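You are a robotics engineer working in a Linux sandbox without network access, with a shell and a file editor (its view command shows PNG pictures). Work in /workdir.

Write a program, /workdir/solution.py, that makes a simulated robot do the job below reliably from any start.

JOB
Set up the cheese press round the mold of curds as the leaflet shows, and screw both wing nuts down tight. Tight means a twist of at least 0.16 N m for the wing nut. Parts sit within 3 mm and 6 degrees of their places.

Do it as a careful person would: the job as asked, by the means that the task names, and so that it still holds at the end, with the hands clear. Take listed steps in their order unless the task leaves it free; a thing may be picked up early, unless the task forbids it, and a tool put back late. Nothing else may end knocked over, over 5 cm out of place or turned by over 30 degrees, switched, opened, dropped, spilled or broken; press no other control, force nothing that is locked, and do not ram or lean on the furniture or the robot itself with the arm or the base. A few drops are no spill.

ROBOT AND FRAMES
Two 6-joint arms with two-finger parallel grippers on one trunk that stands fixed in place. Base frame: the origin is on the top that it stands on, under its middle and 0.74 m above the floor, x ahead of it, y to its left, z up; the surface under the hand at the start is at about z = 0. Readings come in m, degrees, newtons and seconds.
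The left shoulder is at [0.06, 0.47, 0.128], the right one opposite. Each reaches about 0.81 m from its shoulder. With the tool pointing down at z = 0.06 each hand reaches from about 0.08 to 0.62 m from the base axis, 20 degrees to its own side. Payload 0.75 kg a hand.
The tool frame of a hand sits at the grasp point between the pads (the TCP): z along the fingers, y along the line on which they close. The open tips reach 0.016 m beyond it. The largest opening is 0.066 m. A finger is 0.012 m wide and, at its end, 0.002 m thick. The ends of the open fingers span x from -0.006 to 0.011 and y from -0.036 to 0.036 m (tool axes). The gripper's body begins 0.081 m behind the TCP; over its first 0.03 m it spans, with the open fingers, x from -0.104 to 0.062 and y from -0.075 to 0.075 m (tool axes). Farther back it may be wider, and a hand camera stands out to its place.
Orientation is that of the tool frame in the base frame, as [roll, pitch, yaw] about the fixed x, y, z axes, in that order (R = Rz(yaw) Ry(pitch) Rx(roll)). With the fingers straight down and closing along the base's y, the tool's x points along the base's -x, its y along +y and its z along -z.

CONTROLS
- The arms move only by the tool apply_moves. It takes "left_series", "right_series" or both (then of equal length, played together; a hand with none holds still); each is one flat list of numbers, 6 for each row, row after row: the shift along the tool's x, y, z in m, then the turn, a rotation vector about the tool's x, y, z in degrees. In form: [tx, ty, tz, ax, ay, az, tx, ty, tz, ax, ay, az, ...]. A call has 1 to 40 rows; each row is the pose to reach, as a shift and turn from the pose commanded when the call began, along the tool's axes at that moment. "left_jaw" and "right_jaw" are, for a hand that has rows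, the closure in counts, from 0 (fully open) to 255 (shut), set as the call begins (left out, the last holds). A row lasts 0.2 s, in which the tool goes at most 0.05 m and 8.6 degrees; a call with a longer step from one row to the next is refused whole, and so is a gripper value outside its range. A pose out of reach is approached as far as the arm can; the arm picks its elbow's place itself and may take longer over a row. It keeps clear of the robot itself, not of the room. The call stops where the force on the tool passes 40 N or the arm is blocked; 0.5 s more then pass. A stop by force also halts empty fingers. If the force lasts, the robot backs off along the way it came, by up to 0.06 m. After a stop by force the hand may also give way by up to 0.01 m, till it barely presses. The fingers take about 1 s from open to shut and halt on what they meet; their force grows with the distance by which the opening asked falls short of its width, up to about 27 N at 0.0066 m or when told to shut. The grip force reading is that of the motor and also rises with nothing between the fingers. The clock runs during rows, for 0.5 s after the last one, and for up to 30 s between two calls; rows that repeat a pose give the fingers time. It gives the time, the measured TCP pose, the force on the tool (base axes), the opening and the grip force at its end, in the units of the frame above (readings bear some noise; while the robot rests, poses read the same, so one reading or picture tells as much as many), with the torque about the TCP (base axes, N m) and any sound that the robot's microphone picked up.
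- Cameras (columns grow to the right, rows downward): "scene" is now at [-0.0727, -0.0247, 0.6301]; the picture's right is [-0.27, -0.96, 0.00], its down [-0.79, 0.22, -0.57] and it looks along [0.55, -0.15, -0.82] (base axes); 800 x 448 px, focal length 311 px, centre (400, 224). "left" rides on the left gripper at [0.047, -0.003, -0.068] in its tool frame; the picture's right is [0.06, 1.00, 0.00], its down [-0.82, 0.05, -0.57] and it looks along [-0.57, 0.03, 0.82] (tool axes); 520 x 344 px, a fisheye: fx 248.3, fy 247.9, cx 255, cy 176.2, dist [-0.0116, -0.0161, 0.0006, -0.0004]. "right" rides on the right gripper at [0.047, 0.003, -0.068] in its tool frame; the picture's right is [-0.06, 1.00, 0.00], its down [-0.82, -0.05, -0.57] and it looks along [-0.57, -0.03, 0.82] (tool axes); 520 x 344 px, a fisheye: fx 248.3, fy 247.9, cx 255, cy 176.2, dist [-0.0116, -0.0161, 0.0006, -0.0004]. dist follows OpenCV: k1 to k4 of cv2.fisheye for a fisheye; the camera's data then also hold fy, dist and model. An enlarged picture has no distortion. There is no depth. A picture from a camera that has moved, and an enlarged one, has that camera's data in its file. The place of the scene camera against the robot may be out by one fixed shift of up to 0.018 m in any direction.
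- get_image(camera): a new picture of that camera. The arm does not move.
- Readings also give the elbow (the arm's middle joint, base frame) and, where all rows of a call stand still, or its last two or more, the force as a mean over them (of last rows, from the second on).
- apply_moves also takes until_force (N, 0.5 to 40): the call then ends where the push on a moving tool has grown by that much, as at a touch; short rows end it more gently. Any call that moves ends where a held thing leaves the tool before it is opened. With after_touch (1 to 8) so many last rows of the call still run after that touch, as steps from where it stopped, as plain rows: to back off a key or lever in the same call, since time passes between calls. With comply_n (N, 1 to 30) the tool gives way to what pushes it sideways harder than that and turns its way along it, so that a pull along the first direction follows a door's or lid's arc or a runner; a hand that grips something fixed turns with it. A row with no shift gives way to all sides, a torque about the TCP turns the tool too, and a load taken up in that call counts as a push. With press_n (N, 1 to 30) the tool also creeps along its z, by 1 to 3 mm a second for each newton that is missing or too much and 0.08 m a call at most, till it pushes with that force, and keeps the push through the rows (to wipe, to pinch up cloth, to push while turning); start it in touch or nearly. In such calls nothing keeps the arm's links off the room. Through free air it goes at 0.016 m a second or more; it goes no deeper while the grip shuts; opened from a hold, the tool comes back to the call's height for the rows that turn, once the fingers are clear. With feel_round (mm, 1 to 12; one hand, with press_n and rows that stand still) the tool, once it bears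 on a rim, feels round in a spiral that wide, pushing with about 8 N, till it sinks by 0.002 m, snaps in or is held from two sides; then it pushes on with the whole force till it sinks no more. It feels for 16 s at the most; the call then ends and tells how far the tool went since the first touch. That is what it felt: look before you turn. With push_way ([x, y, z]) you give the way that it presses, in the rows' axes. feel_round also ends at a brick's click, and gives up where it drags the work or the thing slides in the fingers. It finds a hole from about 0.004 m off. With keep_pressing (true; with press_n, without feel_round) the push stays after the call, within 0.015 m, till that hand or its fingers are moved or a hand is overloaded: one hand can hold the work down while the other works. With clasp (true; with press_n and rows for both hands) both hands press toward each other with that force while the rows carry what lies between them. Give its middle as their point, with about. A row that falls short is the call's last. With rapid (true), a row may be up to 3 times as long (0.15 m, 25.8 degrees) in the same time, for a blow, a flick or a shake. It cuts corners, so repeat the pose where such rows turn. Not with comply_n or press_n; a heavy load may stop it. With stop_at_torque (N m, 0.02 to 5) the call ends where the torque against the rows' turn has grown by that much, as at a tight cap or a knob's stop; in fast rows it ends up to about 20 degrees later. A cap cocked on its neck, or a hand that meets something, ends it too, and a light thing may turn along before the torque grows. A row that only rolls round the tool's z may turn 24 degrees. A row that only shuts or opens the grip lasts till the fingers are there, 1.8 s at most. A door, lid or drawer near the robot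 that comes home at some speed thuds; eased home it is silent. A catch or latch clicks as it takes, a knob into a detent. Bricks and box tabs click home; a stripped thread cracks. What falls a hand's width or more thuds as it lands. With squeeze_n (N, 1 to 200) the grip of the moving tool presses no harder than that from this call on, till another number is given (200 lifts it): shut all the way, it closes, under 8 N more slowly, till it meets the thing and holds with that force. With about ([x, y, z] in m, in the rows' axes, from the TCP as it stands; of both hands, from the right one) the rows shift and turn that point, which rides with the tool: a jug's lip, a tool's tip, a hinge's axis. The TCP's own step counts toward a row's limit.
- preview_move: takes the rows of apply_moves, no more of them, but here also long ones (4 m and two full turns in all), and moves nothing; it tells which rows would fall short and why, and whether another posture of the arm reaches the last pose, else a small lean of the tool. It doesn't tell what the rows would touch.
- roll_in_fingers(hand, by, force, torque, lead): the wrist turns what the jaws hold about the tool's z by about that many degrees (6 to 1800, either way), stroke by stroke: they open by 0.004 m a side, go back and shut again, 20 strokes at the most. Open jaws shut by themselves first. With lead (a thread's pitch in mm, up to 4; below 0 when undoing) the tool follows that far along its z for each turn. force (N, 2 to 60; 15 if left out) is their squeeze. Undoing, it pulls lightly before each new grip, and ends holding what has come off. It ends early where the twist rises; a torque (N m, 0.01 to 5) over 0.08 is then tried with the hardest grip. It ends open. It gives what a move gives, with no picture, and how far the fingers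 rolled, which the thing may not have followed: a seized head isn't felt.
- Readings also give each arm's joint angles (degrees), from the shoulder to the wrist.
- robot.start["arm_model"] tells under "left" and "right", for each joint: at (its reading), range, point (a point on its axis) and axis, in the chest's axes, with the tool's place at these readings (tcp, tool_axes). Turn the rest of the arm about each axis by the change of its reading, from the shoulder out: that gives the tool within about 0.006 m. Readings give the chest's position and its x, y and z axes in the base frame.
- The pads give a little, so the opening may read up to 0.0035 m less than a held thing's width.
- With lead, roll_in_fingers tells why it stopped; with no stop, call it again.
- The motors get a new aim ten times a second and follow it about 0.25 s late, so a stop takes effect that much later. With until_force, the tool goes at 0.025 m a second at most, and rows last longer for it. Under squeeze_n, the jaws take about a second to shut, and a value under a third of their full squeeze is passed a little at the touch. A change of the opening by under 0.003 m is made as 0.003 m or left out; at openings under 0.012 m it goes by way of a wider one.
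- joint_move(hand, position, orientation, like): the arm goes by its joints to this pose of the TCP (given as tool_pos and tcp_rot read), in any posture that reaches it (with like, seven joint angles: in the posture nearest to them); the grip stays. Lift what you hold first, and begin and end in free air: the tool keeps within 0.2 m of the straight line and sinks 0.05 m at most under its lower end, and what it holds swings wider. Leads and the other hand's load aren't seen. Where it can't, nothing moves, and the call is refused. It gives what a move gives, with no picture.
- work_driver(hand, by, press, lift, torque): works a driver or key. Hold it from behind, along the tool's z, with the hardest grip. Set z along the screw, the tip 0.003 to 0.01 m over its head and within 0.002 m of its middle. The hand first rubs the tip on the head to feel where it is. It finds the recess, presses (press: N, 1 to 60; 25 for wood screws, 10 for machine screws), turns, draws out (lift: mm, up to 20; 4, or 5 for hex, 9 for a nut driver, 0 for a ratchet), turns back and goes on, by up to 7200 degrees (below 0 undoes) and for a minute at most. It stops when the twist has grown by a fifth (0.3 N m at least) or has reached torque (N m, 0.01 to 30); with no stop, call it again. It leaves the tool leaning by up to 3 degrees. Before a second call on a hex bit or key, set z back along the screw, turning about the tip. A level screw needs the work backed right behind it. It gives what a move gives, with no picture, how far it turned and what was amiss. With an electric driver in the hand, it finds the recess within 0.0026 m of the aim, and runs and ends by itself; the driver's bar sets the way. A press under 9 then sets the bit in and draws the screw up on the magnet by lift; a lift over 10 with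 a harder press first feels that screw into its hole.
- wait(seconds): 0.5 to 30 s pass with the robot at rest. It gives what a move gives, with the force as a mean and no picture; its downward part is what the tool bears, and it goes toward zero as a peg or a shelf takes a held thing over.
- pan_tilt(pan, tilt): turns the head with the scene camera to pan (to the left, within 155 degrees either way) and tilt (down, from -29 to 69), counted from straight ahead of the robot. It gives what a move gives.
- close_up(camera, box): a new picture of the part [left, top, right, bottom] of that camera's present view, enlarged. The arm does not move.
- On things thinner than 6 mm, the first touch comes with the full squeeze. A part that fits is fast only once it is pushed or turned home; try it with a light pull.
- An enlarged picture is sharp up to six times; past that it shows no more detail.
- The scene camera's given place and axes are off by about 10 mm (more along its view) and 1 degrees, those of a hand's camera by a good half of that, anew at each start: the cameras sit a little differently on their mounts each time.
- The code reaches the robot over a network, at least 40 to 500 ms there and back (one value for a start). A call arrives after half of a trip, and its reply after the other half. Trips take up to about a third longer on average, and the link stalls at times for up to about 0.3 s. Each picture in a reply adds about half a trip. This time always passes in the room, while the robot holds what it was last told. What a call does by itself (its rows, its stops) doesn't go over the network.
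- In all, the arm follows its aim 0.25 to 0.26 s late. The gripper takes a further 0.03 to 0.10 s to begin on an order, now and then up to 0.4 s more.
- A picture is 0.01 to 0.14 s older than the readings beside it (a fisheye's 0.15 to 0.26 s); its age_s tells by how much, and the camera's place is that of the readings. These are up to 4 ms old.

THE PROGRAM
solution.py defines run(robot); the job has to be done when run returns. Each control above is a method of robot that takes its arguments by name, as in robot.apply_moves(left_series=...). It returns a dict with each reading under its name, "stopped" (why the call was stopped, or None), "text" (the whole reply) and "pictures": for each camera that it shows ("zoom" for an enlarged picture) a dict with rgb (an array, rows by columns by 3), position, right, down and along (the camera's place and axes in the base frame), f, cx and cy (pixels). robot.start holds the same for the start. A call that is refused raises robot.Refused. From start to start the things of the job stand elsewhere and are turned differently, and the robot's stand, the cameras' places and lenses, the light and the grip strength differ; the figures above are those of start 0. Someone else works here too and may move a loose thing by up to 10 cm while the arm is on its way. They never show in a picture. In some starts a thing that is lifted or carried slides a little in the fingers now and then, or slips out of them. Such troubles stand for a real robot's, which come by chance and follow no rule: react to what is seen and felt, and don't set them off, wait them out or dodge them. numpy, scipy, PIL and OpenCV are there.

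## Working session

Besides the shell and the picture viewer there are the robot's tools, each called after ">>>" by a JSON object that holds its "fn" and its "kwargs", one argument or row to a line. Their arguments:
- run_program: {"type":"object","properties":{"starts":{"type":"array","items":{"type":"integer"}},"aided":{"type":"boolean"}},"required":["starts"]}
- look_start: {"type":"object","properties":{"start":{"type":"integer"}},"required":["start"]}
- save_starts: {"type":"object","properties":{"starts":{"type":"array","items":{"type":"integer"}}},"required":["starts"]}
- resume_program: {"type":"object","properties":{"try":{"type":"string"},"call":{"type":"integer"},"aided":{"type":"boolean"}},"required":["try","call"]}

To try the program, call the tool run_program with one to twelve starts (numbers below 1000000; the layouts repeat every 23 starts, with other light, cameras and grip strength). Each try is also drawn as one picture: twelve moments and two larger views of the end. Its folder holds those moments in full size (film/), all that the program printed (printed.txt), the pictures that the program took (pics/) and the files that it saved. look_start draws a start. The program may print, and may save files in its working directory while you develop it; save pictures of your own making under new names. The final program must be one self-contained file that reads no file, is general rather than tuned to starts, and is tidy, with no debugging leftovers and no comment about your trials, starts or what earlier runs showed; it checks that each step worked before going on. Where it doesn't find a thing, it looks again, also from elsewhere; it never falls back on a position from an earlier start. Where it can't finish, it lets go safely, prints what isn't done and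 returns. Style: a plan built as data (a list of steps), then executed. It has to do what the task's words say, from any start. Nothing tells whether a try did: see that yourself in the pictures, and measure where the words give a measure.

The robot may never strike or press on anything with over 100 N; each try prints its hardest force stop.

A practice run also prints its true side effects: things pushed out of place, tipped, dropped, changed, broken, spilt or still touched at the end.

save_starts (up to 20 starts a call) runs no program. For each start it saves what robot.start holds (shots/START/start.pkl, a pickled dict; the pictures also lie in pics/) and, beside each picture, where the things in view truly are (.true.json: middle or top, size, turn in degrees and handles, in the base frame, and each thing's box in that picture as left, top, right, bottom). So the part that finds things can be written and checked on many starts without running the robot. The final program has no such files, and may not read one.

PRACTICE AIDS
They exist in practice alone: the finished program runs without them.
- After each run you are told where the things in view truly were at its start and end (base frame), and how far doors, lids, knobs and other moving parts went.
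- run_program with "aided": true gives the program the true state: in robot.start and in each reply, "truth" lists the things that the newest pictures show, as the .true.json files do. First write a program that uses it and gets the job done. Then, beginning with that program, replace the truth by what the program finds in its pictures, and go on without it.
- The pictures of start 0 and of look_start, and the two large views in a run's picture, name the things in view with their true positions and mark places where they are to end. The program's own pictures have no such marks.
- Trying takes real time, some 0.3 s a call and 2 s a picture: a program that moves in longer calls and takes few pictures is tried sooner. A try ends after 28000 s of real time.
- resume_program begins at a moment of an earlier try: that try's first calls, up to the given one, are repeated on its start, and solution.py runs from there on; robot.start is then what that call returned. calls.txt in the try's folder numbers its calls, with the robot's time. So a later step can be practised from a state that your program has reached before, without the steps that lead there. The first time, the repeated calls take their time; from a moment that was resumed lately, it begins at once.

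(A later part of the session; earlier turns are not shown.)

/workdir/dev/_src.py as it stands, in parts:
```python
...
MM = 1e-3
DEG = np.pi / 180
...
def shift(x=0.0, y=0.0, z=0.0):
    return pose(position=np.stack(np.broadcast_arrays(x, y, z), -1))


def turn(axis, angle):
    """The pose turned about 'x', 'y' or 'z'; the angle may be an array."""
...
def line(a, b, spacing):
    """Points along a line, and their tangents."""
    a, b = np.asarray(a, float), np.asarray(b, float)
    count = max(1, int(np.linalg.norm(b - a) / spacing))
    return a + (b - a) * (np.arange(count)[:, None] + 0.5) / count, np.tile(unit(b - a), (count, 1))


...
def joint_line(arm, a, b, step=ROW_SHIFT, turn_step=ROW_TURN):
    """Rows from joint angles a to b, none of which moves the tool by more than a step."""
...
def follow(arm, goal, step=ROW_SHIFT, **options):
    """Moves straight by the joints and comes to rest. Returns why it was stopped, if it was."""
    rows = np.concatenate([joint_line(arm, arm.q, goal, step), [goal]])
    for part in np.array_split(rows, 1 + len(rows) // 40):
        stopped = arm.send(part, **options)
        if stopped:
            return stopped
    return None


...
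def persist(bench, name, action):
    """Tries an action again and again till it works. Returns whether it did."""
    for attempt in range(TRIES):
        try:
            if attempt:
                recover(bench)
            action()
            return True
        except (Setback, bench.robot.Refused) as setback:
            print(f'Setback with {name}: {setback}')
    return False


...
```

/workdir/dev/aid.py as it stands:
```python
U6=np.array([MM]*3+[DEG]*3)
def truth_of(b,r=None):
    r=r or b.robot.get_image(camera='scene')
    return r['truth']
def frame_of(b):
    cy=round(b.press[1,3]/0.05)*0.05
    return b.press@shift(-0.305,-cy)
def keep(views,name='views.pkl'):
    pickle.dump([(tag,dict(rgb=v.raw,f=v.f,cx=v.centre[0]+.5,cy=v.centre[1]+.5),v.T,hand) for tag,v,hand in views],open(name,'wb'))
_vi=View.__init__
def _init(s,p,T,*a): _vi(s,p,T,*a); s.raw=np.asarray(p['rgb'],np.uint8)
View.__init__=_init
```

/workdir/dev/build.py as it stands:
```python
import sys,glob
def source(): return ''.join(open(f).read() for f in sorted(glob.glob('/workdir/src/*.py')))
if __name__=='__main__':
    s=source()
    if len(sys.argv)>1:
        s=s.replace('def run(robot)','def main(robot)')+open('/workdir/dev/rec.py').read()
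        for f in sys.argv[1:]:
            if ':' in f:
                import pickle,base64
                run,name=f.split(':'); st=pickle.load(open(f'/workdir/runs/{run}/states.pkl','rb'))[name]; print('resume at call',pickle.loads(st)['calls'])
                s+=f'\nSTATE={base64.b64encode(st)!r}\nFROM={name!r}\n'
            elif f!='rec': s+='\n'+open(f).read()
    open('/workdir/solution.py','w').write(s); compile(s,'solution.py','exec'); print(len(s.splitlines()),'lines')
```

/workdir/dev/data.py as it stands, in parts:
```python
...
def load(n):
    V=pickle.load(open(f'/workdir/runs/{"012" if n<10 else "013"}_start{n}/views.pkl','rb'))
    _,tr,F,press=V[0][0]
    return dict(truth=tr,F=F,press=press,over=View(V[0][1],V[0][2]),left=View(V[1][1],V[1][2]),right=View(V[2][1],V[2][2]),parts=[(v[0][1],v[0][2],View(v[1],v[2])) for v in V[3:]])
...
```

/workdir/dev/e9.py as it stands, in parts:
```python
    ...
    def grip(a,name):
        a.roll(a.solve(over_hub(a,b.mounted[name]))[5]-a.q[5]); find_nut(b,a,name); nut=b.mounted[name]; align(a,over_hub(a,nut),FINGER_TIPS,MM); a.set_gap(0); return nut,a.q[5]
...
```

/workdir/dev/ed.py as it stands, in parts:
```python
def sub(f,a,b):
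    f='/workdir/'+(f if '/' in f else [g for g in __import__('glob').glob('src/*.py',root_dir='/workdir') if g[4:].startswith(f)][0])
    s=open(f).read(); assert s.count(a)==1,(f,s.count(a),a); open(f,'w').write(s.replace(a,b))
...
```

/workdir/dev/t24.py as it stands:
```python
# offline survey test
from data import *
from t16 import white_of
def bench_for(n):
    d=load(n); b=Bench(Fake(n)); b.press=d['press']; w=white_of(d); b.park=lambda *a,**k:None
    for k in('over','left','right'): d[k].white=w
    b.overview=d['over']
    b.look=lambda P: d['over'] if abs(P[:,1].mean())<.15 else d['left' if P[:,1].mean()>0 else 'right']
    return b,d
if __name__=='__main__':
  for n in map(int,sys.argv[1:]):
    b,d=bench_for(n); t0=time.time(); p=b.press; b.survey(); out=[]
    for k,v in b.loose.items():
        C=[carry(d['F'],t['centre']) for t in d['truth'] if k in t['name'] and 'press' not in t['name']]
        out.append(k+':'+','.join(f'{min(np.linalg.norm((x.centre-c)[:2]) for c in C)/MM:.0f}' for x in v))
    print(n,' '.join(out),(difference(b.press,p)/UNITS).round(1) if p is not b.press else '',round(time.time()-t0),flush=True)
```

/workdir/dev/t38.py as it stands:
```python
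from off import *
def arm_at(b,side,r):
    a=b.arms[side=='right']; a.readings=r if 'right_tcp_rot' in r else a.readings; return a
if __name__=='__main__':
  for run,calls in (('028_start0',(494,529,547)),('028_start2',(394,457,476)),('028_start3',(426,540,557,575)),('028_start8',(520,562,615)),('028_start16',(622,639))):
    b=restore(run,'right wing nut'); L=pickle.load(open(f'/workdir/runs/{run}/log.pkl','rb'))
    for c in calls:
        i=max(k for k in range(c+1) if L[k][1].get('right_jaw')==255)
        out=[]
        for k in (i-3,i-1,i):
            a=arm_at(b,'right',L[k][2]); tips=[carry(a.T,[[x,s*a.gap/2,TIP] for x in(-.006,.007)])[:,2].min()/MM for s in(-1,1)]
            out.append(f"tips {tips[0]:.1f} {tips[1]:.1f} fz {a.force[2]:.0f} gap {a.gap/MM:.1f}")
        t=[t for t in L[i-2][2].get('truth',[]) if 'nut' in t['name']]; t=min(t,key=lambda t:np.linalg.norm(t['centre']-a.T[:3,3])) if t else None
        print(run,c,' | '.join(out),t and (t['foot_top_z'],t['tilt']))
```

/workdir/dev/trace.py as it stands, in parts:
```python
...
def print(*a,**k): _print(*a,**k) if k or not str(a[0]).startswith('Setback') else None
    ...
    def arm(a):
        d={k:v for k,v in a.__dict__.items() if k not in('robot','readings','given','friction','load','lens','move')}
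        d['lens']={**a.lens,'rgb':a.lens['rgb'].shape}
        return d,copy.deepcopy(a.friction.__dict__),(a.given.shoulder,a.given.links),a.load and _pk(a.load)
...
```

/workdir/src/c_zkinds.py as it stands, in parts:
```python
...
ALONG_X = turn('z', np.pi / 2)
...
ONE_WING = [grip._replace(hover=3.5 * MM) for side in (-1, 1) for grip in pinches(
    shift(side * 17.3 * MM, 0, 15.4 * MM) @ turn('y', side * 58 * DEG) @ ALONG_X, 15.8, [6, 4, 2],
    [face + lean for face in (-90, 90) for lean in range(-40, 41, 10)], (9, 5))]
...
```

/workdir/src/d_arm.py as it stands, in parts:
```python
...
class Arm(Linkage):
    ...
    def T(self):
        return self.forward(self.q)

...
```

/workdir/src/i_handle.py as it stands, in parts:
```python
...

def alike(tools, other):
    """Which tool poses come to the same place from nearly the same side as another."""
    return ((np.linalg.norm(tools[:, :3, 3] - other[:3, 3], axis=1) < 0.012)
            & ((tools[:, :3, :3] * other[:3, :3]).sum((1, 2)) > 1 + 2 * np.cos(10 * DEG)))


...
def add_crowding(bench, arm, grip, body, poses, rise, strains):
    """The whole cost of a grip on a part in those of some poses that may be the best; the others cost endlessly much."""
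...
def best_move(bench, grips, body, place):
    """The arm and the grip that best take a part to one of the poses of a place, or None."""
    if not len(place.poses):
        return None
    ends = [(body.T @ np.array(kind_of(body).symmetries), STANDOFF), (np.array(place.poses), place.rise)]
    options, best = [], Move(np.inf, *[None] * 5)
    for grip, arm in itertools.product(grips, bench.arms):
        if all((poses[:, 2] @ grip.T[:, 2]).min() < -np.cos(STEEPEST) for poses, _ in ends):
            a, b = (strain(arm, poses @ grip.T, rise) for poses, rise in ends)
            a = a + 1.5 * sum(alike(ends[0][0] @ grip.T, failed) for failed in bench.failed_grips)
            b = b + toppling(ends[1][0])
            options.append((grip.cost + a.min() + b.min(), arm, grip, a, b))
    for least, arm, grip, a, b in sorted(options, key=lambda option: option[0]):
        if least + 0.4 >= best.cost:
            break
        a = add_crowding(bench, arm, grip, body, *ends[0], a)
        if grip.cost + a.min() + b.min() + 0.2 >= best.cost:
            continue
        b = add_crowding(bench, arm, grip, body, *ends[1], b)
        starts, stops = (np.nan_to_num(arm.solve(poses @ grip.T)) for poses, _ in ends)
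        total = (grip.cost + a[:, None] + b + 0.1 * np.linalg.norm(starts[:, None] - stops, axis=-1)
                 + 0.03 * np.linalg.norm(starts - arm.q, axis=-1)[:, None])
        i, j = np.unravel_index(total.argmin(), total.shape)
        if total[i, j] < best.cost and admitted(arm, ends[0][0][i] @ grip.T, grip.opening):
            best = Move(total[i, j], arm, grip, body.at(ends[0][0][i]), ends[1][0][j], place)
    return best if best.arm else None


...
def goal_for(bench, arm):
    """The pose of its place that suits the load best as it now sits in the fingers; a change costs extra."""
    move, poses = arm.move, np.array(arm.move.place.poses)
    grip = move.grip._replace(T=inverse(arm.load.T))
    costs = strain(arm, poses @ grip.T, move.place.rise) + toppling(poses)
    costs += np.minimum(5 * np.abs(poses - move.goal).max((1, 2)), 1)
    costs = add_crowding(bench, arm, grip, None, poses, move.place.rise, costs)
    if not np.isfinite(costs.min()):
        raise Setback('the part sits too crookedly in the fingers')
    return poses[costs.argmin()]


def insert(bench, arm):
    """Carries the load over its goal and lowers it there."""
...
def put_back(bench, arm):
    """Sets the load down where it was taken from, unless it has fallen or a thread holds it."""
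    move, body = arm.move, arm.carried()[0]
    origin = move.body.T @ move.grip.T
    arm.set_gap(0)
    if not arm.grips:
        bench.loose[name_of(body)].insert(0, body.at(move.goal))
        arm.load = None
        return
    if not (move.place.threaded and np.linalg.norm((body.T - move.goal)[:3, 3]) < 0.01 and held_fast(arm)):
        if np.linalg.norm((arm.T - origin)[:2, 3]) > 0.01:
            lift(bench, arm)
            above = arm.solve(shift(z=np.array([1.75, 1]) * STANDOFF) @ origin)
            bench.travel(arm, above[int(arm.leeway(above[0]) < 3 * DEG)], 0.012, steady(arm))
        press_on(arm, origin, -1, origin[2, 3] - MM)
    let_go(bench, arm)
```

```bash
cd /workdir; cat dev/rec.py; cat runs/032_start15/printed.txt; tail -12 runs/032_start15/trace.txt; cat runs/032_start33/printed.txt | tail -22; cat dev/ed.py; cat dev/off.py
```

```text
# ---- dev recorder
import pickle, time as _time, traceback
class Rec:
    def __init__(s, robot):
        s._r = robot; s.start = robot.start; s.Refused = robot.Refused; s.log = [('start', {}, robot.start)]
    def __getattr__(s, name):
        def f(**kw):
            try:
                r = getattr(s._r, name)(**kw)
            except s.Refused as e:
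                s.log.append((name, kw, {'refused': str(e)})); raise
            s.log.append((name, kw, r)); return r
        return f
    def save(s):
        out = []
        for n, k, r in s.log:
            r = dict(r)
            r['pictures'] = {c: {**p, 'rgb': cv2.imencode('.jpg', np.asarray(p['rgb']), [1, 96])[1] if False else None} for c, p in r.get('pictures', {}).items()}
            out.append((n, k, r))
        pickle.dump(out, open('log.pkl', 'wb'))
def run(robot):
    np.set_printoptions(precision=2, suppress=True, linewidth=170)
    rec = Rec(robot)
    try:
        main(rec)
    except Exception:
        print(traceback.format_exc())
    finally:
        rec.save()
Traceback (most recent call last):
  File "solution.py", line 1870, in run
    main(rec)
    ~~~~^^^^^
  File "solution.py", line 2046, in main
    insert(b,a); last+=f"g{a.gap/MM:.1f} "; let_go(b,a)
    ~~~~~~^^^^^
  File "solution.py", line 1575, in insert
    bench.travel(arm, arm.solve(tool(place.rise)), 0.012, steady(arm))
    ~~~~~~~~~~~~^^^^^^^^^^^^^^^^^^^^^^^^^^^^^^^^^^^^^^^^^^^^^^^^^^^^^^
  File "solution.py", line 1156, in travel
    stopped = follow(arm, corner)
  File "solution.py", line 785, in follow
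    stopped = arm.send(part, **options)
  File "solution.py", line 673, in send
    stopped = self.command(self.rows(aims), **options)
  File "solution.py", line 639, in command
    self.readings = self.robot.apply_moves(**{self.side + '_series': np.ravel(rows).tolist()}, **options)
                    ~~~~~~~~~~~~~~~~~~~~~~^^^^^^^^^^^^^^^^^^^^^^^^^^^^^^^^^^^^^^^^^^^^^^^^^^^^^^^^^^^^^^^
  File "solution.py", line 1854, in f
    r = getattr(s._r, name)(**kw)
Refused: row 1 steps farther than a row can; nothing moved

cpu 258
[389]   lowered [ 298.9 -363.7   21.5] -> [ 299.3 -363.7   17.1] left -0.3 [0.8, 1.2, 1.3] err [-1.38 -1.07  1.26]
[397]  seen nut 0.85 [ 301.03 -361.33   21.98] tilt 0.3 roll -0 err [0.84 0.98 0.98]
[397] RESULT W sq200 d8 o1 r-19 lean 18/49 take g14.3 stand g14.3 t0
[397]  move right cost 5.27 width 42 open 56 gripcost 0.40 lean 45 45 to [145.85 -29.87   8.88] 90 0.9 s G:tips
[406]   held nut 0.87 [-0.4 -0.1  1.2 -0.1 -0.8 -0.1] gap 40.9 err [ 0.35 -0.08 -0.6 ]
[410]   held nut 0.82 [-0.3 -0.5  0.6 -0.8 -0.1 -0.5] gap 40.9 err [ 1.17  0.59 -0.67]
[413]   lowered [146.1 -30.   12.6] -> [146.7 -29.4   8.4] left -0.4 [0.9, -0.3, 3.3] err [ 1.48  0.74 -0.56]
[420]  seen nut 0.78 [136.84 -38.95   8.18] tilt 90.0 roll 19 err [ 0.53  0.28 -0.82]
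[420] RESULT lay r-0 lean 45/45 take g40.9 stand g40.9 t90
[420]  move right cost 2.96 width 16 open 25 gripcost 0.00 lean 17 49 to [ 302.93 -375.07   13.92] 30 0.3 s G:wing
[433]   held nut 0.78 [ 2.3  0.6 -2.7 -2.1 -2.5 -4.3] gap 14.7 err [-0.84 -0.07  1.2 ]
[437]   held nut 0.81 [-0.1  0.6  1.6  0.8 -1.1 -1.1] gap 14.7 err [1.54 0.04 0.88]
  File "solution.py", line 1575, in insert
    bench.travel(arm, arm.solve(tool(place.rise)), 0.012, steady(arm))
    ~~~~~~~~~~~~^^^^^^^^^^^^^^^^^^^^^^^^^^^^^^^^^^^^^^^^^^^^^^^^^^^^^^
  File "solution.py", line 1156, in travel
    stopped = follow(arm, corner)
  File "solution.py", line 785, in follow
    stopped = arm.send(part, **options)
  File "solution.py", line 673, in send
    stopped = self.command(self.rows(aims), **options)
  File "solution.py", line 639, in command
    self.readings = self.robot.apply_moves(**{self.side + '_series': np.ravel(rows).tolist()}, **options)
                    ~~~~~~~~~~~~~~~~~~~~~~^^^^^^^^^^^^^^^^^^^^^^^^^^^^^^^^^^^^^^^^^^^^^^^^^^^^^^^^^^^^^^^
  File "solution.py", line 1854, in f
    r = getattr(s._r, name)(**kw)
           ~~~~~~~~~~~~^^
Refused: row 1 steps farther than a row can; nothing moved

cpu 293
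def sub(f,a,b):
    f='/workdir/'+(f if '/' in f else [g for g in __import__('glob').glob('src/*.py',root_dir='/workdir') if g[4:].startswith(f)][0])
    s=open(f).read(); assert s.count(a)==1,(f,s.count(a),a); open(f,'w').write(s.replace(a,b))
def between(f,a,b,new):
    f='/workdir/'+(f if '/' in f else [g for g in __import__('glob').glob('src/*.py',root_dir='/workdir') if g[4:].startswith(f)][0])
    s=open(f).read(); i=s.index(a); j=s.index(b,i+1) if b else len(s); open(f,'w').write(s[:i]+new+s[j:])
from data import *
def restore(run,name,n=None):
    S=pickle.loads(pickle.load(open(f'/workdir/runs/{run}/states.pkl','rb'))[name]); f=Fake(n or int(run.split('start')[1])%23%20)
    b=Bench(f); b.__dict__.update(S['rest']); b.failed_grips=[]
    b.boards=[unpk(p) for p in S['boards']]; b.loose={k:[KINDS[k].shape.at(T) for T in v] for k,v in S['loose'].items()}; b.mounted={k:unpk(p) for k,p in S['mounted'].items()}
    for a,(d,fr,g,l) in zip(b.arms,S['arms']): a.__dict__.update({k:v for k,v in d.items() if k!='lens'})
    return b
def case(run,name,call):
    b=restore(run,name); r=[r for r in records(run) if r['tag']=='seen' and r['call']==call][0]; k=r['body'][0]
    body=upright(KINDS[k].shape.at(r['result'])); b.loose[k]=[body]+[x for x in b.loose[k] if np.linalg.norm(x.centre-body.centre)>.03 and x.centre[0]<.5]
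    return b,body,seat(b,[s for s in PLAN if s.name==name][0])
ln=lambda T:round(np.arccos(-T[2,2])/DEG)
def show(m,place): return f"{m.arm.side[0].upper()} lean {ln(m.body.T@m.grip.T)}/{ln(m.goal@m.grip.T)} w{m.grip.width/MM:.0f} open {m.grip.opening/MM:.0f} gc {m.grip.cost:.1f} cost {m.cost:.1f} "+('PLACE' if m.place is place else f'@{(m.goal[:2,3]/MM).round()} tilt {tilt(m.goal)/DEG:.0f}')
```

```bash
cd /workdir; cat > /tmp/r1.py <<'EOF'
import pickle,numpy as np
np.set_printoptions(precision=3,suppress=True,linewidth=170)
for run in ('032_start15','032_start33'):
    L=pickle.load(open(f'runs/{run}/log.pkl','rb'))
    print(run,len(L))
    for n,k,r in L[-5:]:
        print(n,{a:(np.array(b).reshape(-1,6) if 'series' in a else b) for a,b in k.items()} if n=='apply_moves' else '')
        print('   ',{a:r.get(a) for a in ('right_joint angles','right_tool_pos','right_tcp_rot','stopped','refused')})
EOF
python3 /tmp/r1.py
```

```text
032_start15 439
apply_moves {'right_series': array([[-0.016,  0.019, -0.023, -0.868, -0.311,  3.21 ],
       [-0.033,  0.036, -0.046, -1.74 , -0.624,  6.357],
       [-0.051,  0.05 , -0.07 , -2.627, -0.941,  9.49 ],
       [-0.07 ,  0.061, -0.093, -3.528, -1.266, 12.611],
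       [-0.09 ,  0.069, -0.116, -4.443, -1.599, 15.721],
       [-0.09 ,  0.069, -0.116, -4.443, -1.599, 15.721]])}
    {'right_joint angles': [56.9, -3.4, 0.0, 108.2, 7.0, 57.5, 137.9], 'right_tool_pos': [0.2572, -0.1301, 0.1652], 'right_tcp_rot': [173.1, -17.5, 97.2], 'stopped': None, 'refused': None}
apply_moves {'right_series': array([[ -0.025,   0.002,   0.018,   3.402,  -1.985,   6.05 ],
       [ -0.044,   0.007,   0.023,   5.343,  -2.277,  11.856],
       [ -0.063,   0.011,   0.027,   7.232,  -2.381,  17.739],
       [ -0.08 ,   0.013,   0.031,   9.067,  -2.294,  23.692],
       [ -0.097,   0.015,   0.034,  10.847,  -2.014,  29.705],
       [ -0.114,   0.016,   0.036,  12.571,  -1.54 ,  35.771],
       [ -0.129,   0.017,   0.038,  14.238,  -0.868,  41.882],
       [ -0.143,   0.017,   0.039,  15.846,   0.003,  48.028],
       [ -0.157,   0.017,   0.04 ,  17.395,   1.076,  54.202],
       [ -0.17 ,   0.016,   0.041,  18.883,   2.355,  60.395],
       [ -0.182,   0.015,   0.041,  20.309,   3.845,  66.6  ],
       [ -0.194,   0.015,   0.04 ,  21.671,   5.548,  72.806],
       [ -0.205,   0.014,   0.04 ,  22.968,   7.469,  79.006],
       [ -0.215,   0.013,   0.039,  24.197,   9.614,  85.19 ],
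       [ -0.225,   0.013,   0.038,  25.357,  11.989,  91.349],
       [ -0.235,   0.012,   0.036,  26.444,  14.599,  97.471],
       [ -0.244,   0.012,   0.034,  27.458,  17.453, 103.547],
       [ -0.254,   0.012,   0.032,  28.393,  20.556, 109.565],
       [ -0.263,   0.012,   0.03 ,  29.248,  23.919, 115.512],
       [ -0.272,   0.012,   0.028,  30.019,  27.55 , 121.374],
       [ -0.272,   0.012,   0.028,  30.019,  27.55 , 121.374]])}
    {'right_joint angles': [-16.2, -1.3, 0.0, 146.3, 63.4, 63.2, 146.8], 'right_tool_pos': [0.3067, -0.3756, 0.0637], 'right_tcp_rot': [-128.0, 13.6, -21.6], 'stopped': None, 'refused': None}
wait 
    {'right_joint angles': [-16.2, -1.3, 0.0, 146.4, 63.4, 63.2, 146.8], 'right_tool_pos': [0.3061, -0.3754, 0.0637], 'right_tcp_rot': [-128.0, 13.8, -21.6], 'stopped': None, 'refused': None}
close_up 
    {'right_joint angles': None, 'right_tool_pos': None, 'right_tcp_rot': None, 'stopped': None, 'refused': None}
apply_moves {'right_series': array([[   0.004,   -0.005,   -0.002,   -1.515,    0.509,   -8.655],
       [   0.005,   -0.005,   -0.002,   -2.689,    0.007,  -15.433],
       [   0.006,   -0.005,   -0.002,   -3.822,   -0.586,  -22.215],
       [   0.007,   -0.005,   -0.001,   -4.912,   -1.269,  -29.001],
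       [   0.008,   -0.005,   -0.001,   -5.959,   -2.04 ,  -35.79 ],
       [   0.009,   -0.005,   -0.001,   -6.959,   -2.9  ,  -42.58 ],
       [   0.01 ,   -0.005,   -0.001,   -7.912,   -3.848,  -49.37 ],
       [   0.012,   -0.005,   -0.001,   -8.815,   -4.884,  -56.159],
       [   0.013,   -0.005,   -0.001,   -9.667,   -6.01 ,  -62.944],
       [   0.015,   -0.006,   -0.001,  -10.465,   -7.227,  -69.724],
       [   0.016,   -0.006,   -0.001,  -11.207,   -8.535,  -76.499],
       [   0.018,   -0.007,   -0.001,  -11.889,   -9.938,  -83.265],
       [   0.02 ,   -0.008,   -0.001,  -12.51 ,  -11.436,  -90.021],
       [   0.021,   -0.009,   -0.002,  -13.065,  -13.034,  -96.766],
       [   0.023,   -0.01 ,   -0.002,  -13.551,  -14.734, -103.496],
       [   0.023,   -0.01 ,   -0.002,  -13.551,  -14.734, -103.496]])}
    {'right_joint angles': None, 'right_tool_pos': None, 'right_tcp_rot': None, 'stopped': None, 'refused': 'row 1 steps farther than a row can; nothing moved'}
032_start33 407
apply_moves {'right_series': array([[-0.001,  0.004, -0.019,  0.011, -0.006, -0.014],
       [-0.001,  0.004, -0.019,  0.011, -0.006, -0.014]])}
    {'right_joint angles': [84.6, 1.6, 0.0, 117.0, -3.8, 48.4, 90.5], 'right_tool_pos': [0.1058, -0.0964, 0.0883], 'right_tcp_rot': [167.0, 3.3, 175.9], 'stopped': None, 'refused': None}
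apply_moves {'right_series': array([[  0.002,  -0.014,   0.015,   2.745,   2.743,   5.645],
       [  0.005,  -0.02 ,   0.02 ,   3.685,   5.28 ,  11.302],
       [  0.007,  -0.025,   0.023,   4.614,   7.751,  17.03 ],
       [  0.009,  -0.029,   0.027,   5.531,  10.159,  22.823],
       [  0.011,  -0.032,   0.029,   6.435,  12.51 ,  28.679],
       [  0.012,  -0.035,   0.032,   7.324,  14.809,  34.592],
       [  0.013,  -0.037,   0.034,   8.196,  17.06 ,  40.558],
       [  0.014,  -0.038,   0.036,   9.049,  19.267,  46.574],
       [  0.014,  -0.039,   0.037,   9.882,  21.437,  52.636],
       [  0.014,  -0.039,   0.038,  10.694,  23.573,  58.739],
       [  0.013,  -0.038,   0.039,  11.482,  25.681,  64.882],
       [  0.012,  -0.038,   0.04 ,  12.245,  27.765,  71.06 ],
       [  0.01 ,  -0.037,   0.041,  12.98 ,  29.832,  77.27 ],
       [  0.007,  -0.035,   0.041,  13.687,  31.887,  83.509],
       [  0.003,  -0.034,   0.042,  14.363,  33.935,  89.773],
       [ -0.002,  -0.032,   0.043,  15.005,  35.983,  96.06 ],
       [ -0.007,  -0.031,   0.043,  15.61 ,  38.038, 102.366],
       [ -0.013,  -0.029,   0.044,  16.177,  40.105, 108.687],
       [ -0.02 ,  -0.028,   0.045,  16.702,  42.192, 115.02 ],
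       [ -0.027,  -0.027,   0.045,  17.181,  44.307, 121.362],
       [ -0.036,  -0.026,   0.046,  17.61 ,  46.458, 127.709],
       [ -0.045,  -0.026,   0.047,  17.985,  48.655, 134.055],
       [ -0.045,  -0.026,   0.047,  17.985,  48.655, 134.055]])}
    {'right_joint angles': [54.6, 6.9, 0.0, 136.7, 84.5, 42.5, 124.3], 'right_tool_pos': [0.1532, -0.1065, 0.0513], 'right_tcp_rot': [-130.2, -11.9, 34.7], 'stopped': None, 'refused': None}
wait 
    {'right_joint angles': [54.6, 6.9, 0.0, 136.8, 84.5, 42.5, 124.3], 'right_tool_pos': [0.1528, -0.107, 0.0508], 'right_tcp_rot': [-130.2, -11.8, 34.7], 'stopped': None, 'refused': None}
close_up 
    {'right_joint angles': None, 'right_tool_pos': None, 'right_tcp_rot': None, 'stopped': None, 'refused': None}
apply_moves {'right_series': array([[   0.005,   -0.013,   -0.003,    0.756,    0.087,   -8.716],
       [   0.003,   -0.017,   -0.003,    0.812,   -0.685,  -15.673],
       [   0.002,   -0.02 ,   -0.003,    0.92 ,   -1.452,  -22.625],
       [   0.   ,   -0.024,   -0.004,    1.081,   -2.212,  -29.574],
       [  -0.001,   -0.027,   -0.004,    1.294,   -2.966,  -36.517],
       [  -0.003,   -0.03 ,   -0.004,    1.559,   -3.715,  -43.454],
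       [  -0.004,   -0.033,   -0.004,    1.878,   -4.459,  -50.384],
       [  -0.006,   -0.036,   -0.005,    2.249,   -5.197,  -57.307],
       [  -0.007,   -0.039,   -0.005,    2.675,   -5.93 ,  -64.223],
       [  -0.009,   -0.042,   -0.006,    3.157,   -6.659,  -71.129],
       [  -0.01 ,   -0.044,   -0.006,    3.695,   -7.384,  -78.026],
       [  -0.011,   -0.047,   -0.007,    4.292,   -8.105,  -84.912],
       [  -0.013,   -0.049,   -0.007,    4.95 ,   -8.823,  -91.787],
       [  -0.014,   -0.052,   -0.008,    5.672,   -9.538,  -98.649],
       [  -0.015,   -0.054,   -0.009,    6.461,  -10.251, -105.498],
       [  -0.016,   -0.056,   -0.01 ,    7.32 ,  -10.963, -112.332],
       [  -0.017,   -0.058,   -0.011,    8.255,  -11.674, -119.15 ],
       [  -0.018,   -0.06 ,   -0.012,    9.268,  -12.385, -125.95 ],
       [  -0.019,   -0.062,   -0.013,   10.368,  -13.097, -132.731],
       [  -0.019,   -0.062,   -0.013,   10.368,  -13.097, -132.731]])}
    {'right_joint angles': None, 'right_tool_pos': None, 'right_tcp_rot': None, 'stopped': None, 'refused': 'row 1 steps farther than a row can; nothing moved'}
```

```bash
cd /workdir; cat dev/e13.py; python3 dev/t44.py 032 2>&1 | tail -40
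```

```text
def one_wing(depths,off):
    return [grip._replace(hover=3.5*MM) for side in (-1, 1) for grip in pinches(shift(side * (17.3+.85*off) * MM, 0, (15.4+.53*off) * MM) @ turn('y', side * 58 * DEG) @ ALONG_X, 15.8, depths,
        [face + lean for face in (-90, 90) for lean in range(-40, 41, 10)], (9,))]
SQ=[200]
@_wrap(Arm,'set_gap')
def _(old,s,gap):
    s.roll(0.0,squeeze_n=SQ[0],**{s.side + '_jaw': int(round(255 * (1 - np.clip(gap / OPENING, 0, 1))))}); s.friction.doubt[:, 0, 0] += (0.3 * DEG) ** 2
def main(robot):
    b=Bench(robot); persist(b,'cal',b.calibrate); persist(b,'sv',b.survey); kind=KINDS['nut']
    b.loose['nut'].sort(key=lambda n:-n.centre[0]); rng=np.random.default_rng(int(abs(b.arms[0].offsets[0])*1e6)); out=[]; last=None; n=0
    spots=[s for s in SPOTS if s[1]<-.03]
    while _calls()<860:
        try:
            SQ[0]=200; body=b.locate('nut',shift(.3,-.37,.01)); up=tilt(body.T)<20*DEG
            if last: out.append(last+f't{tilt(body.T)/DEG:.0f}'); _say('RESULT',out[-1]); last=None
            b.failed_grips=[]; move=None; P=toward_arm(b,rests(b,body,turns([90,-90],15),spots)); P=P[rng.random(len(P))<.6]
            if not up:
                for _ in range(3):
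                    sq,d,off=rng.choice([200,14]),rng.choice([4,8]),rng.choice([-2,1]); name=f'W sq{sq} d{d} o{off}'
                    move=best_move(b,one_wing([d],off),body,Place(rests(b,body,turns(kind.settling,15),spots)))
                    if move: break
            if not move: name='lay'; sq=200; move=best_move(b,pinches(WING_TIPS, 42, [7, 5, 3], ANY_LEAN, (14, 8)) + HUB_FACES,body,Place(P))
            if not move: b.loose['nut'].reverse(); b.survey() if rng.random()<.3 else 0; continue
            last=f"{name} r{np.arcsin(body.T[2,0])/DEG:.0f} lean {np.arccos(-(move.body.T@move.grip.T)[2,2])/DEG:.0f}/{np.arccos(-(move.goal@move.grip.T)[2,2])/DEG:.0f} "
            SQ[0]=int(sq); last+='take '; take(b,move,body); a=move.arm; last+=f"g{a.gap/MM:.1f} "; n+=1
            if name!='lay' and n%3:
                b.travel(a,a.solve(shift(z=.025)@move.goal@inverse(a.load.T)),.012); robot.wait(seconds=3); check_load(b,a); last+=f"back g{a.gap/MM:.1f} "
                a.move=a.move._replace(place=Place(rests(b,body,turns([90,-90],15),spots)))
            else: last+='stand '
            insert(b,a); last+=f"g{a.gap/MM:.1f} "; let_go(b,a)
        except Setback as e:
            if last: last+='!!'+'.'.join(f.name for f in traceback.extract_tb(e.__traceback__)[1:] if f.name!='_')+':'+str(e).replace('; the commanded pose is now the measured one','')[-22:]+' '
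            for _ in range(3):
                try: recover(b); b.loose['nut'].sort(key=lambda n:-n.centre[0]); break
                except Setback: pass
    print(sum('!!' not in o for o in out if o[0]=='W'),'of',sum(o[0]=='W' for o in out))
Traceback (most recent call last):
  File "/workdir/dev/t44.py", line 8, in <module>
    if b is None: b=restore(run,'sv' if run[:3]=='029' else 'drip pan')
                    ~~~~~~~^^^^^^^^^^^^^^^^^^^^^^^^^^^^^^^^^^^^^^^^^^^^
  File "/workdir/dev/off.py", line 3, in restore
    S=pickle.loads(pickle.load(open(f'/workdir/runs/{run}/states.pkl','rb'))[name]); f=Fake(n or int(run.split('start')[1])%23%20)
                   ~~~~~~~~~~~~~~~~~~~~~~~~~~~~~~~~~~~~~~~~~~~~~~~~~~~~~~~~~^^^^^^
KeyError: 'drip pan'
```

```bash
cd /workdir; cp -r src /tmp/src_bak5; cat > /tmp/p1.py <<'EOF'
import sys; sys.path.insert(0,'/workdir/dev')
from ed import *
sub('c_zk',"shift(side * 17.3 * MM, 0, 15.4 * MM) @ turn('y', side * 58 * DEG) @ ALONG_X, 15.8, [6, 4, 2],","shift(side * 16.3 * MM, 0, 14.8 * MM) @ turn('y', side * 58 * DEG) @ ALONG_X, 15.8, [7, 5, 3],")
sub('e_mo',"""    rows = np.concatenate([joint_line(arm, arm.q, goal, step), [goal]])
""","""    line = joint_line(arm, arm.q, goal, step)
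    rows = np.concatenate([[(arm.q + line[0]) / 2], line, [goal]])
""")
sub('e_mo','''"""Moves straight by the joints and comes to rest. Returns''','''"""Moves straight by the joints, starting gently, and comes to rest. Returns''')
sub('i_ha',"        b = add_crowding(bench, arm, grip, body, *ends[1], b)\n","        b = add_crowding(bench, arm, grip, body, shift(z=grip.hover) @ ends[1][0], place.rise, b)\n")
sub('i_ha',"    costs = add_crowding(bench, arm, grip, None, poses, move.place.rise, costs)\n","    costs = add_crowding(bench, arm, grip, None, shift(z=grip.hover) @ poses, move.place.rise, costs)\n")
sub('i_ha',"        if np.linalg.norm((arm.T - origin)[:2, 3]) > 0.01:\n","        if not alike(shift(z=origin[2, 3] - arm.T[2, 3])[None] @ arm.T, origin, 3 * DEG)[0]:\n")
sub('i_ha','''def alike(tools, other):''','''def alike(tools, other, angle=10 * DEG):''')
sub('i_ha',"np.cos(10 * DEG)))","np.cos(angle)))")
sub('k_pl',"except (Setback, bench.robot.Refused) as setback:","except (Setback, ValueError, bench.robot.Refused) as setback:")
EOF
python3 /tmp/p1.py; grep -n "crookedly" -B8 runs/032_start15/trace.txt | head -60; cat dev/t21.py
```

```text
12-[78]   held nut 0.82 [ 0.9  0.3 -1.3 -0.1  0.6  0.7] gap 14.3 err [-3.05 -0.82  3.27]
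13-[82]   held nut 0.87 [-1.  -0.5  1.5 -2.6 -0.7 -0.1] gap 14.3 err [-2.83 -0.74  1.07]
14-[85]   lowered [ 160.6 -135.8   16.8] -> [ 160.3 -135.6   12.5] left 0.1 [0.6, 0.6, 1.7] err [-2.56 -0.41  0.51]
15-[92]  seen nut 0.78 [ 152.33 -131.2     9.2 ] tilt 91.2 roll -19 err [0.63 1.13 0.2 ]
16-[92] RESULT W sq14 d4 o1 r1 lean 20/51 take g14.3 back g14.3 g14.3 t91
17-[92]  move right cost 3.46 width 16 open 25 gripcost 0.00 lean 18 49 to [ 295.86 -374.14   13.92] 30 1.0 s G:wing
18-[101]   held nut 0.81 [ 2.6  0.1 -2.5  0.1 -4.5  2.5] gap 14.7 err [-1.58  0.19  2.21]
19-[106]   held nut 0.81 [-0.1  0.4  1.   0.9 -1.9 -0.6] gap 14.7 err [ 1.33 -0.94  1.99]
20:[106] SETBACK the part sits too crookedly in the fingers ['_run_module_as_main', '_run_code', '<module>', 'run', 'main', 'insert', 'goal_for']
21-[141] found 2 views 18 s {'pan': [[201, 268, 21]], 'mold': [[400, 301, 52]], 'follower': [[323, -290, 25]], 'pusher': [[386, -431, 34]], 'bar': [[442, -315, 20]], 'collar': [[137, -247, 6], [198, -443, 16]], 'nut': [[151, -131, 9], [237, -323, 19]]}
22-[145]  seen nut 0.76 [ 230.14 -319.69   18.2 ] tilt 91.1 roll -18 err [-0.33  0.16 -0.8 ]
23-[145] RESULT W sq14 d8 o1 r-19 lean 18/49 take g14.7 back g14.7 !!insert.goal_for:ookedly in the fingers t91
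24-[145]  no move 0.9
25-[145]  no move 0.9
26-[145]  move right cost 4.14 width 16 open 25 gripcost 0.00 lean 18 49 to [ 298.49 -364.35   13.92] 30 1.0 s G:wing
27-[153]   held nut 0.86 [ 0.6 -0.4 -1.8  0.7  1.6 -0.9] gap 14.3 err [-1.43  0.9   0.99]
28-[155]   held nut 0.85 [ 0.9  0.  -1.2  0.5  0.6 -0. ] gap 14.3 err [-2.11 -0.83  2.65]
29:[155] SETBACK the part sits too crookedly in the fingers ['_run_module_as_main', '_run_code', '<module>', 'run', 'main', 'insert', 'goal_for']
--
36-[206]   held nut 0.85 [ 0.8 -0.  -1.2  0.2  0.5  0.3] gap 14.3 err [-2.16 -0.45  2.09]
37-[209]   held nut 0.83 [-0.2  0.1 -0.  -0.9  1.9  0.4] gap 14.3 err [ 0.23 -2.81  0.6 ]
38-[213]   lowered [ 292.5 -361.7   26. ] -> [ 292.  -361.8   21.5] left -0.8 [1.4, -1.2, 1.9] err [ 0.07 -3.75  0.54]
39-[220]  seen nut 0.81 [ 298.71 -367.92   19.08] tilt 91.5 roll 19 err [0.55 0.38 0.08]
40-[220] RESULT W sq200 d4 o-2 r-18 lean 18/49 take g14.3 back g14.3 g14.3 t91
41-[220]  move right cost 4.33 width 16 open 25 gripcost 0.00 lean 18 49 to [ 302.93 -375.07   13.92] 30 0.5 s G:wing
42-[228]   held nut 0.82 [ 1.4  0.1 -3.   0.  -2.7 -2.3] gap 15.0 err [ 1.21 -0.54  2.21]
43-[231]   held nut 0.83 [-0.1  0.2  1.2  0.2 -1.2  0.2] gap 15.0 err [ 0.72 -0.79  0.61]
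44:[231] SETBACK the part sits too crookedly in the fingers ['_run_module_as_main', '_run_code', '<module>', 'run', 'main', 'insert', 'goal_for']
--
52-[291]  seen nut 0.83 [ 303.   -376.29   21.45] tilt 0.7 roll 1 err [0.9  1.04 0.45]
53-[291] RESULT W sq14 d4 o1 r20 lean 18/49 take g15.0 stand g15.0 t1
54-[291]  no move 0.7
55-[295]  seen nut 0.79 [ 152.   -130.47    7.16] tilt 91.5 roll -18 err [ 0.28 -0.14 -1.84]
56-[295]  no move 0.6
57-[295]  move right cost 3.89 width 16 open 25 gripcost 0.00 lean 19 49 to [ 144.93 -127.07    3.92] 30 0.6 s G:wing
58-[304]   held nut 0.77 [ 0.4  0.4 -2.  -0.8 -0.6  0.3] gap 14.3 err [-1.29  0.47  0.19]
59-[308]   held nut 0.84 [ 0.4  0.1  0.3  0.9 -1.6 -0.4] gap 14.3 err [0.21 0.67 0.24]
60:[308] SETBACK the part sits too crookedly in the fingers ['_run_module_as_main', '_run_code', '<module>', 'run', 'main', 'insert', 'goal_for']
# offline planning test: which moves would be made
from t24 import *
import os
def surveyed(n):
    b,d=bench_for(n); f=f'/tmp/sv{n}.pkl'
    if not os.path.exists(f):
        b.survey(); pickle.dump(([x.T for x in b.boards],{k:[x.T for x in v] for k,v in b.loose.items()}),open(f,'wb'))
    Bs,L=pickle.load(open(f,'rb')); b.boards=[s.at(T) for s,T in zip((BOARD,BOARD,PEGS),Bs)]; b.loose={k:[KINDS[k].shape.at(T) for T in v] for k,v in L.items()}
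    for a in b.arms: a.shoulder=d['F']@a.shoulder
    for k in ('collar','nut','pusher'):
        C=[(t,carry(d['F'],t['centre'])) for t in d['truth'] if k in t['name'] and 'press' not in t['name']]; new=[]
        for t,c in C:
            near=[x for x in b.loose[k] if np.linalg.norm(x.centre-c)<.025]; body=near[0] if near else KINDS[k].shape
            ax=unit(body.T[:3,2]*[1,1,0]+1e-6); tl=t['tilt']*DEG
            T=facing(c,ax*np.sin(tl)+UP*np.cos(tl),np.cross(ax,UP)) if tl>.1 else shift(*c)@turn('z',heading(body.T))
            if k=='nut' and 85<t['tilt']<95: T=T@turn('z',20*DEG*(t['foot_top_z'][1]-t['foot_top_z'][0]>.03))
            body=body.at(T@shift(*-body.middle)); v=min(d['parts'],key=lambda p:np.linalg.norm(p[1]-c))[2]
            if tl>.1 or k=='nut':
                S=[body.at(shift(*c)@turn('z',y*DEG)@shift(*-c)@body.T@turn('z',r*DEG)) for y in (-20,0,20) for r in ((-40,-20,0,20) if k=='nut' else (0,))]
                if k=='collar': S=[body.at(shift(*c)@turn('z',y*DEG)@shift(*-c)@body.T) for y in range(0,360,20)]
                S=[fitted(s,[v],[.7,.7,.3,4,4,4],(2,1,1)) for s in S]
                body=max(S,key=lambda s:edge_support(s,[v])+min(0,*(o.distance(s.skin(.003)).min()+.0005 for o in floors(b.boards)))/.02)
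            new.append(body)
        b.loose[k]=new
    return b,d
if __name__=='__main__':
  for n in map(int,sys.argv[1:]):
    b,d=surveyed(n); out=[]; t0=time.time()
    ln=lambda T:round(np.arccos(-T[2,2])/DEG)
    for st in PLAN[2:11]:
        body=b.loose[st.kind][0]; s=st.kind[:3]+':'; place=seat(b,st)
        for i in range(4):
            try: m=next_move(b,body,place)
            except Setback: s+='FAIL'; break
            s+=f"{m.arm.side[0].upper()}{ln(m.body.T@m.grip.T)}/{ln(m.goal@m.grip.T)}{('w' if abs(m.grip.T[0,3])>.009 else 'h') if m.grip.width<.016 and st.kind=='nut' else 's' if m.grip.sink else ''}({m.grip.cost:.1f},{m.cost:.1f})"
            b.forget(body); body=body.at(m.goal); tl=tilt(m.goal)/DEG
            if m.place is place: break
            if tl<45: body=squared(body,b.level(body.centre))
            elif st.kind=='nut': body=body.at(body.T@turn('z',20*DEG))
            s+='@%d,%d'%tuple(body.centre[:2]*100)+f't{tl:.0f} '
            b.loose[st.kind].insert(0,body)
        b.forget(body); b.mounted[st.name]=body.at(place.poses[0])
        if st.kind=='nut' or 'FAIL' in s or '@' in s: out.append(s)
    print(n,' | '.join(out),round(time.time()-t0),'s',flush=True)
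```

```bash
cd /workdir/dev; (python3 t21.py 0 1 2 3 4 5 6 7 8 9 > /tmp/a.txt 2>&1 &  python3 t21.py 10 11 12 13 14 15 16 17 18 19 > /tmp/b.txt 2>&1; wait); cat /tmp/a.txt /tmp/b.txt
```

```text
0 nut:R31/30(0.4,3.0)@14,7t30 R0/0(0.0,0.6) | nut:R2/20h(1.0,1.8)@30,-37t90 R11/51w(1.0,3.9)@13,-8t30 L0/0(0.0,0.6) 22 s
1 nut:R16/45(0.2,3.7)@37,-41t30 R0/0(0.0,0.4) | nut:R13/45(0.2,3.8)@13,-8t30 L0/0(0.0,0.3) 28 s
2 nut:R22/37(0.4,2.8)@14,-13t30 R0/0(0.0,0.4) | nut:R26/38s(4.0,5.9)@14,0t90 R16/49w(1.0,4.0)@14,-8t30 L0/0(0.0,0.4) 41 s
3 col:R29/30(0.0,3.6)@14,0t30 L0/0(0.4,1.4) | nut:R32/30(0.4,2.7)@37,-29t30 R0/0(0.0,0.4) | nut:R26/40w(1.4,5.3)@30,-37t90 R16/49w(1.0,3.8)@14,-8t30 L0/0(0.0,0.4) 43 s
4 nut:R11/51w(1.0,3.9)@37,-41t30 R0/0(0.0,0.4) | nut:R12/55w(1.0,4.3)@14,-8t30 L0/0(0.0,0.5) 17 s
5 pus:R37/42(0.0,2.6)@38,-30t10 R0/0(0.0,0.3) | nut:R18/45(0.4,3.1)@36,-41t30 R0/0(0.0,0.4) | nut:R17/49w(1.2,5.5)@13,-8t30 L0/0(0.0,0.5) 24 s
6 nut:R10/55w(1.2,4.4)@30,-37t30 R0/0(0.0,0.4) | nut:R20/51w(1.4,4.4)@13,-8t30 L0/0(0.0,0.4) 26 s
7 col:R0/0(0.2,0.6)@14,-4t0 L0/0(0.4,1.4) | nut:R10/55w(1.2,4.5)@30,-37t30 R0/0(0.0,0.5) | nut:R11/55w(1.2,4.5)@14,-8t30 L0/0(0.0,0.3) 34 s
8 nut:R18/49w(1.0,4.4)@36,-41t30 R0/0(0.0,0.4) | nut:R4/20h(0.8,3.5)@30,-37t90 R11/51w(1.0,3.9)@13,-8t30 L0/0(0.0,0.4) 40 s
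9 col:R24/37(0.2,2.7)@13,-8t30 L0/0(0.4,1.4) | nut:R28/30(0.2,2.6)@29,-36t30 R0/0(0.0,0.4) | nut:R31/30(0.4,2.7)@15,12t30 L0/0(0.0,0.4) 16 s
10 nut:R23/38(0.4,2.8)@36,-40t30 R0/0(0.0,0.4) | nut:R25/47w(1.4,4.6)@13,-7t30 L0/0(0.0,0.4) 18 s
11 nut:R1/0(0.4,0.9)@30,-37t0 R0/0(0.0,0.4) | nut:R16/45(0.4,3.0)@13,-8t30 L0/0(0.0,0.4) 19 s
12 col:R33/37(0.0,2.9)@30,-37t30 R0/0(0.4,1.5) | col:R22/7(0.4,1.7)@14,0t15 L0/0(0.4,1.4) | nut:R38/23(0.4,3.3)@37,-29t30 R0/0(0.0,0.4) | nut:R20/49w(1.4,5.0)@14,-8t30 L0/0(0.0,0.4) 52 s
13 nut:R11/51w(1.8,5.2)@36,-41t30 R0/0(0.0,0.4) | nut:R31/30(0.4,2.7)@14,7t30 L0/0(0.0,0.4) 28 s
14 nut:R53/0h(0.3,2.7)@14,0t90 L13/55w(1.0,4.3)@13,4t30 R0/0(0.0,0.4) | nut:R46/0h(0.6,2.4)@14,0t90 L13/55w(1.0,4.2)@27,27t30 L0/0(0.0,0.5) 40 s
15 nut:R13/51w(1.0,4.1)@37,-40t30 R0/0(0.0,0.4) | nut:R17/45(0.4,3.0)@13,-8t30 L0/0(0.0,0.3) 18 s
16 pus:R13/8(0.0,0.9)@14,8t90 L53/28(0.0,3.1)@14,0t10 R0/0(0.0,0.3) | nut:R16/45(0.4,4.0)@36,-41t30 R0/0(0.0,0.4) | nut:R28/49w(1.4,4.8)@14,-8t30 L0/0(0.0,0.6) 25 s
17 pus:R38/42(0.0,2.6)@13,-8t10 L0/0(0.0,0.3) | col:R15/15(0.2,1.1)@14,-4t15 L0/0(0.4,1.4) | nut:R31/30(0.4,2.7)@29,-36t30 R0/0(0.0,0.5) | nut:R16/45(0.4,3.2)@13,-8t30 L0/0(0.0,0.3) 23 s
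18 col:R0/0(0.2,0.6)@14,-4t0 L0/0(0.4,1.4) | nut:R18/60h(1.4,5.3)@26,-27t30 R0/0(0.0,0.4) | nut:R1/0(0.0,0.9)@14,-4t0 L0/0(0.0,0.4) 24 s
19 pus:R39/42(0.4,3.7)@14,0t10 L0/0(0.0,0.3) | col:R0/0(0.2,0.9)@14,-4t0 L0/0(0.4,1.4) | nut:R17/15(0.2,1.2)@37,-30t15 R0/0(0.0,0.4) | nut:R21/49w(1.2,5.2)@14,-8t30 L0/0(0.0,0.4) 28 s
```

```bash
cd /workdir; python3 dev/build.py dev/aid.py dev/trace.py
```

```text
2016 lines
```

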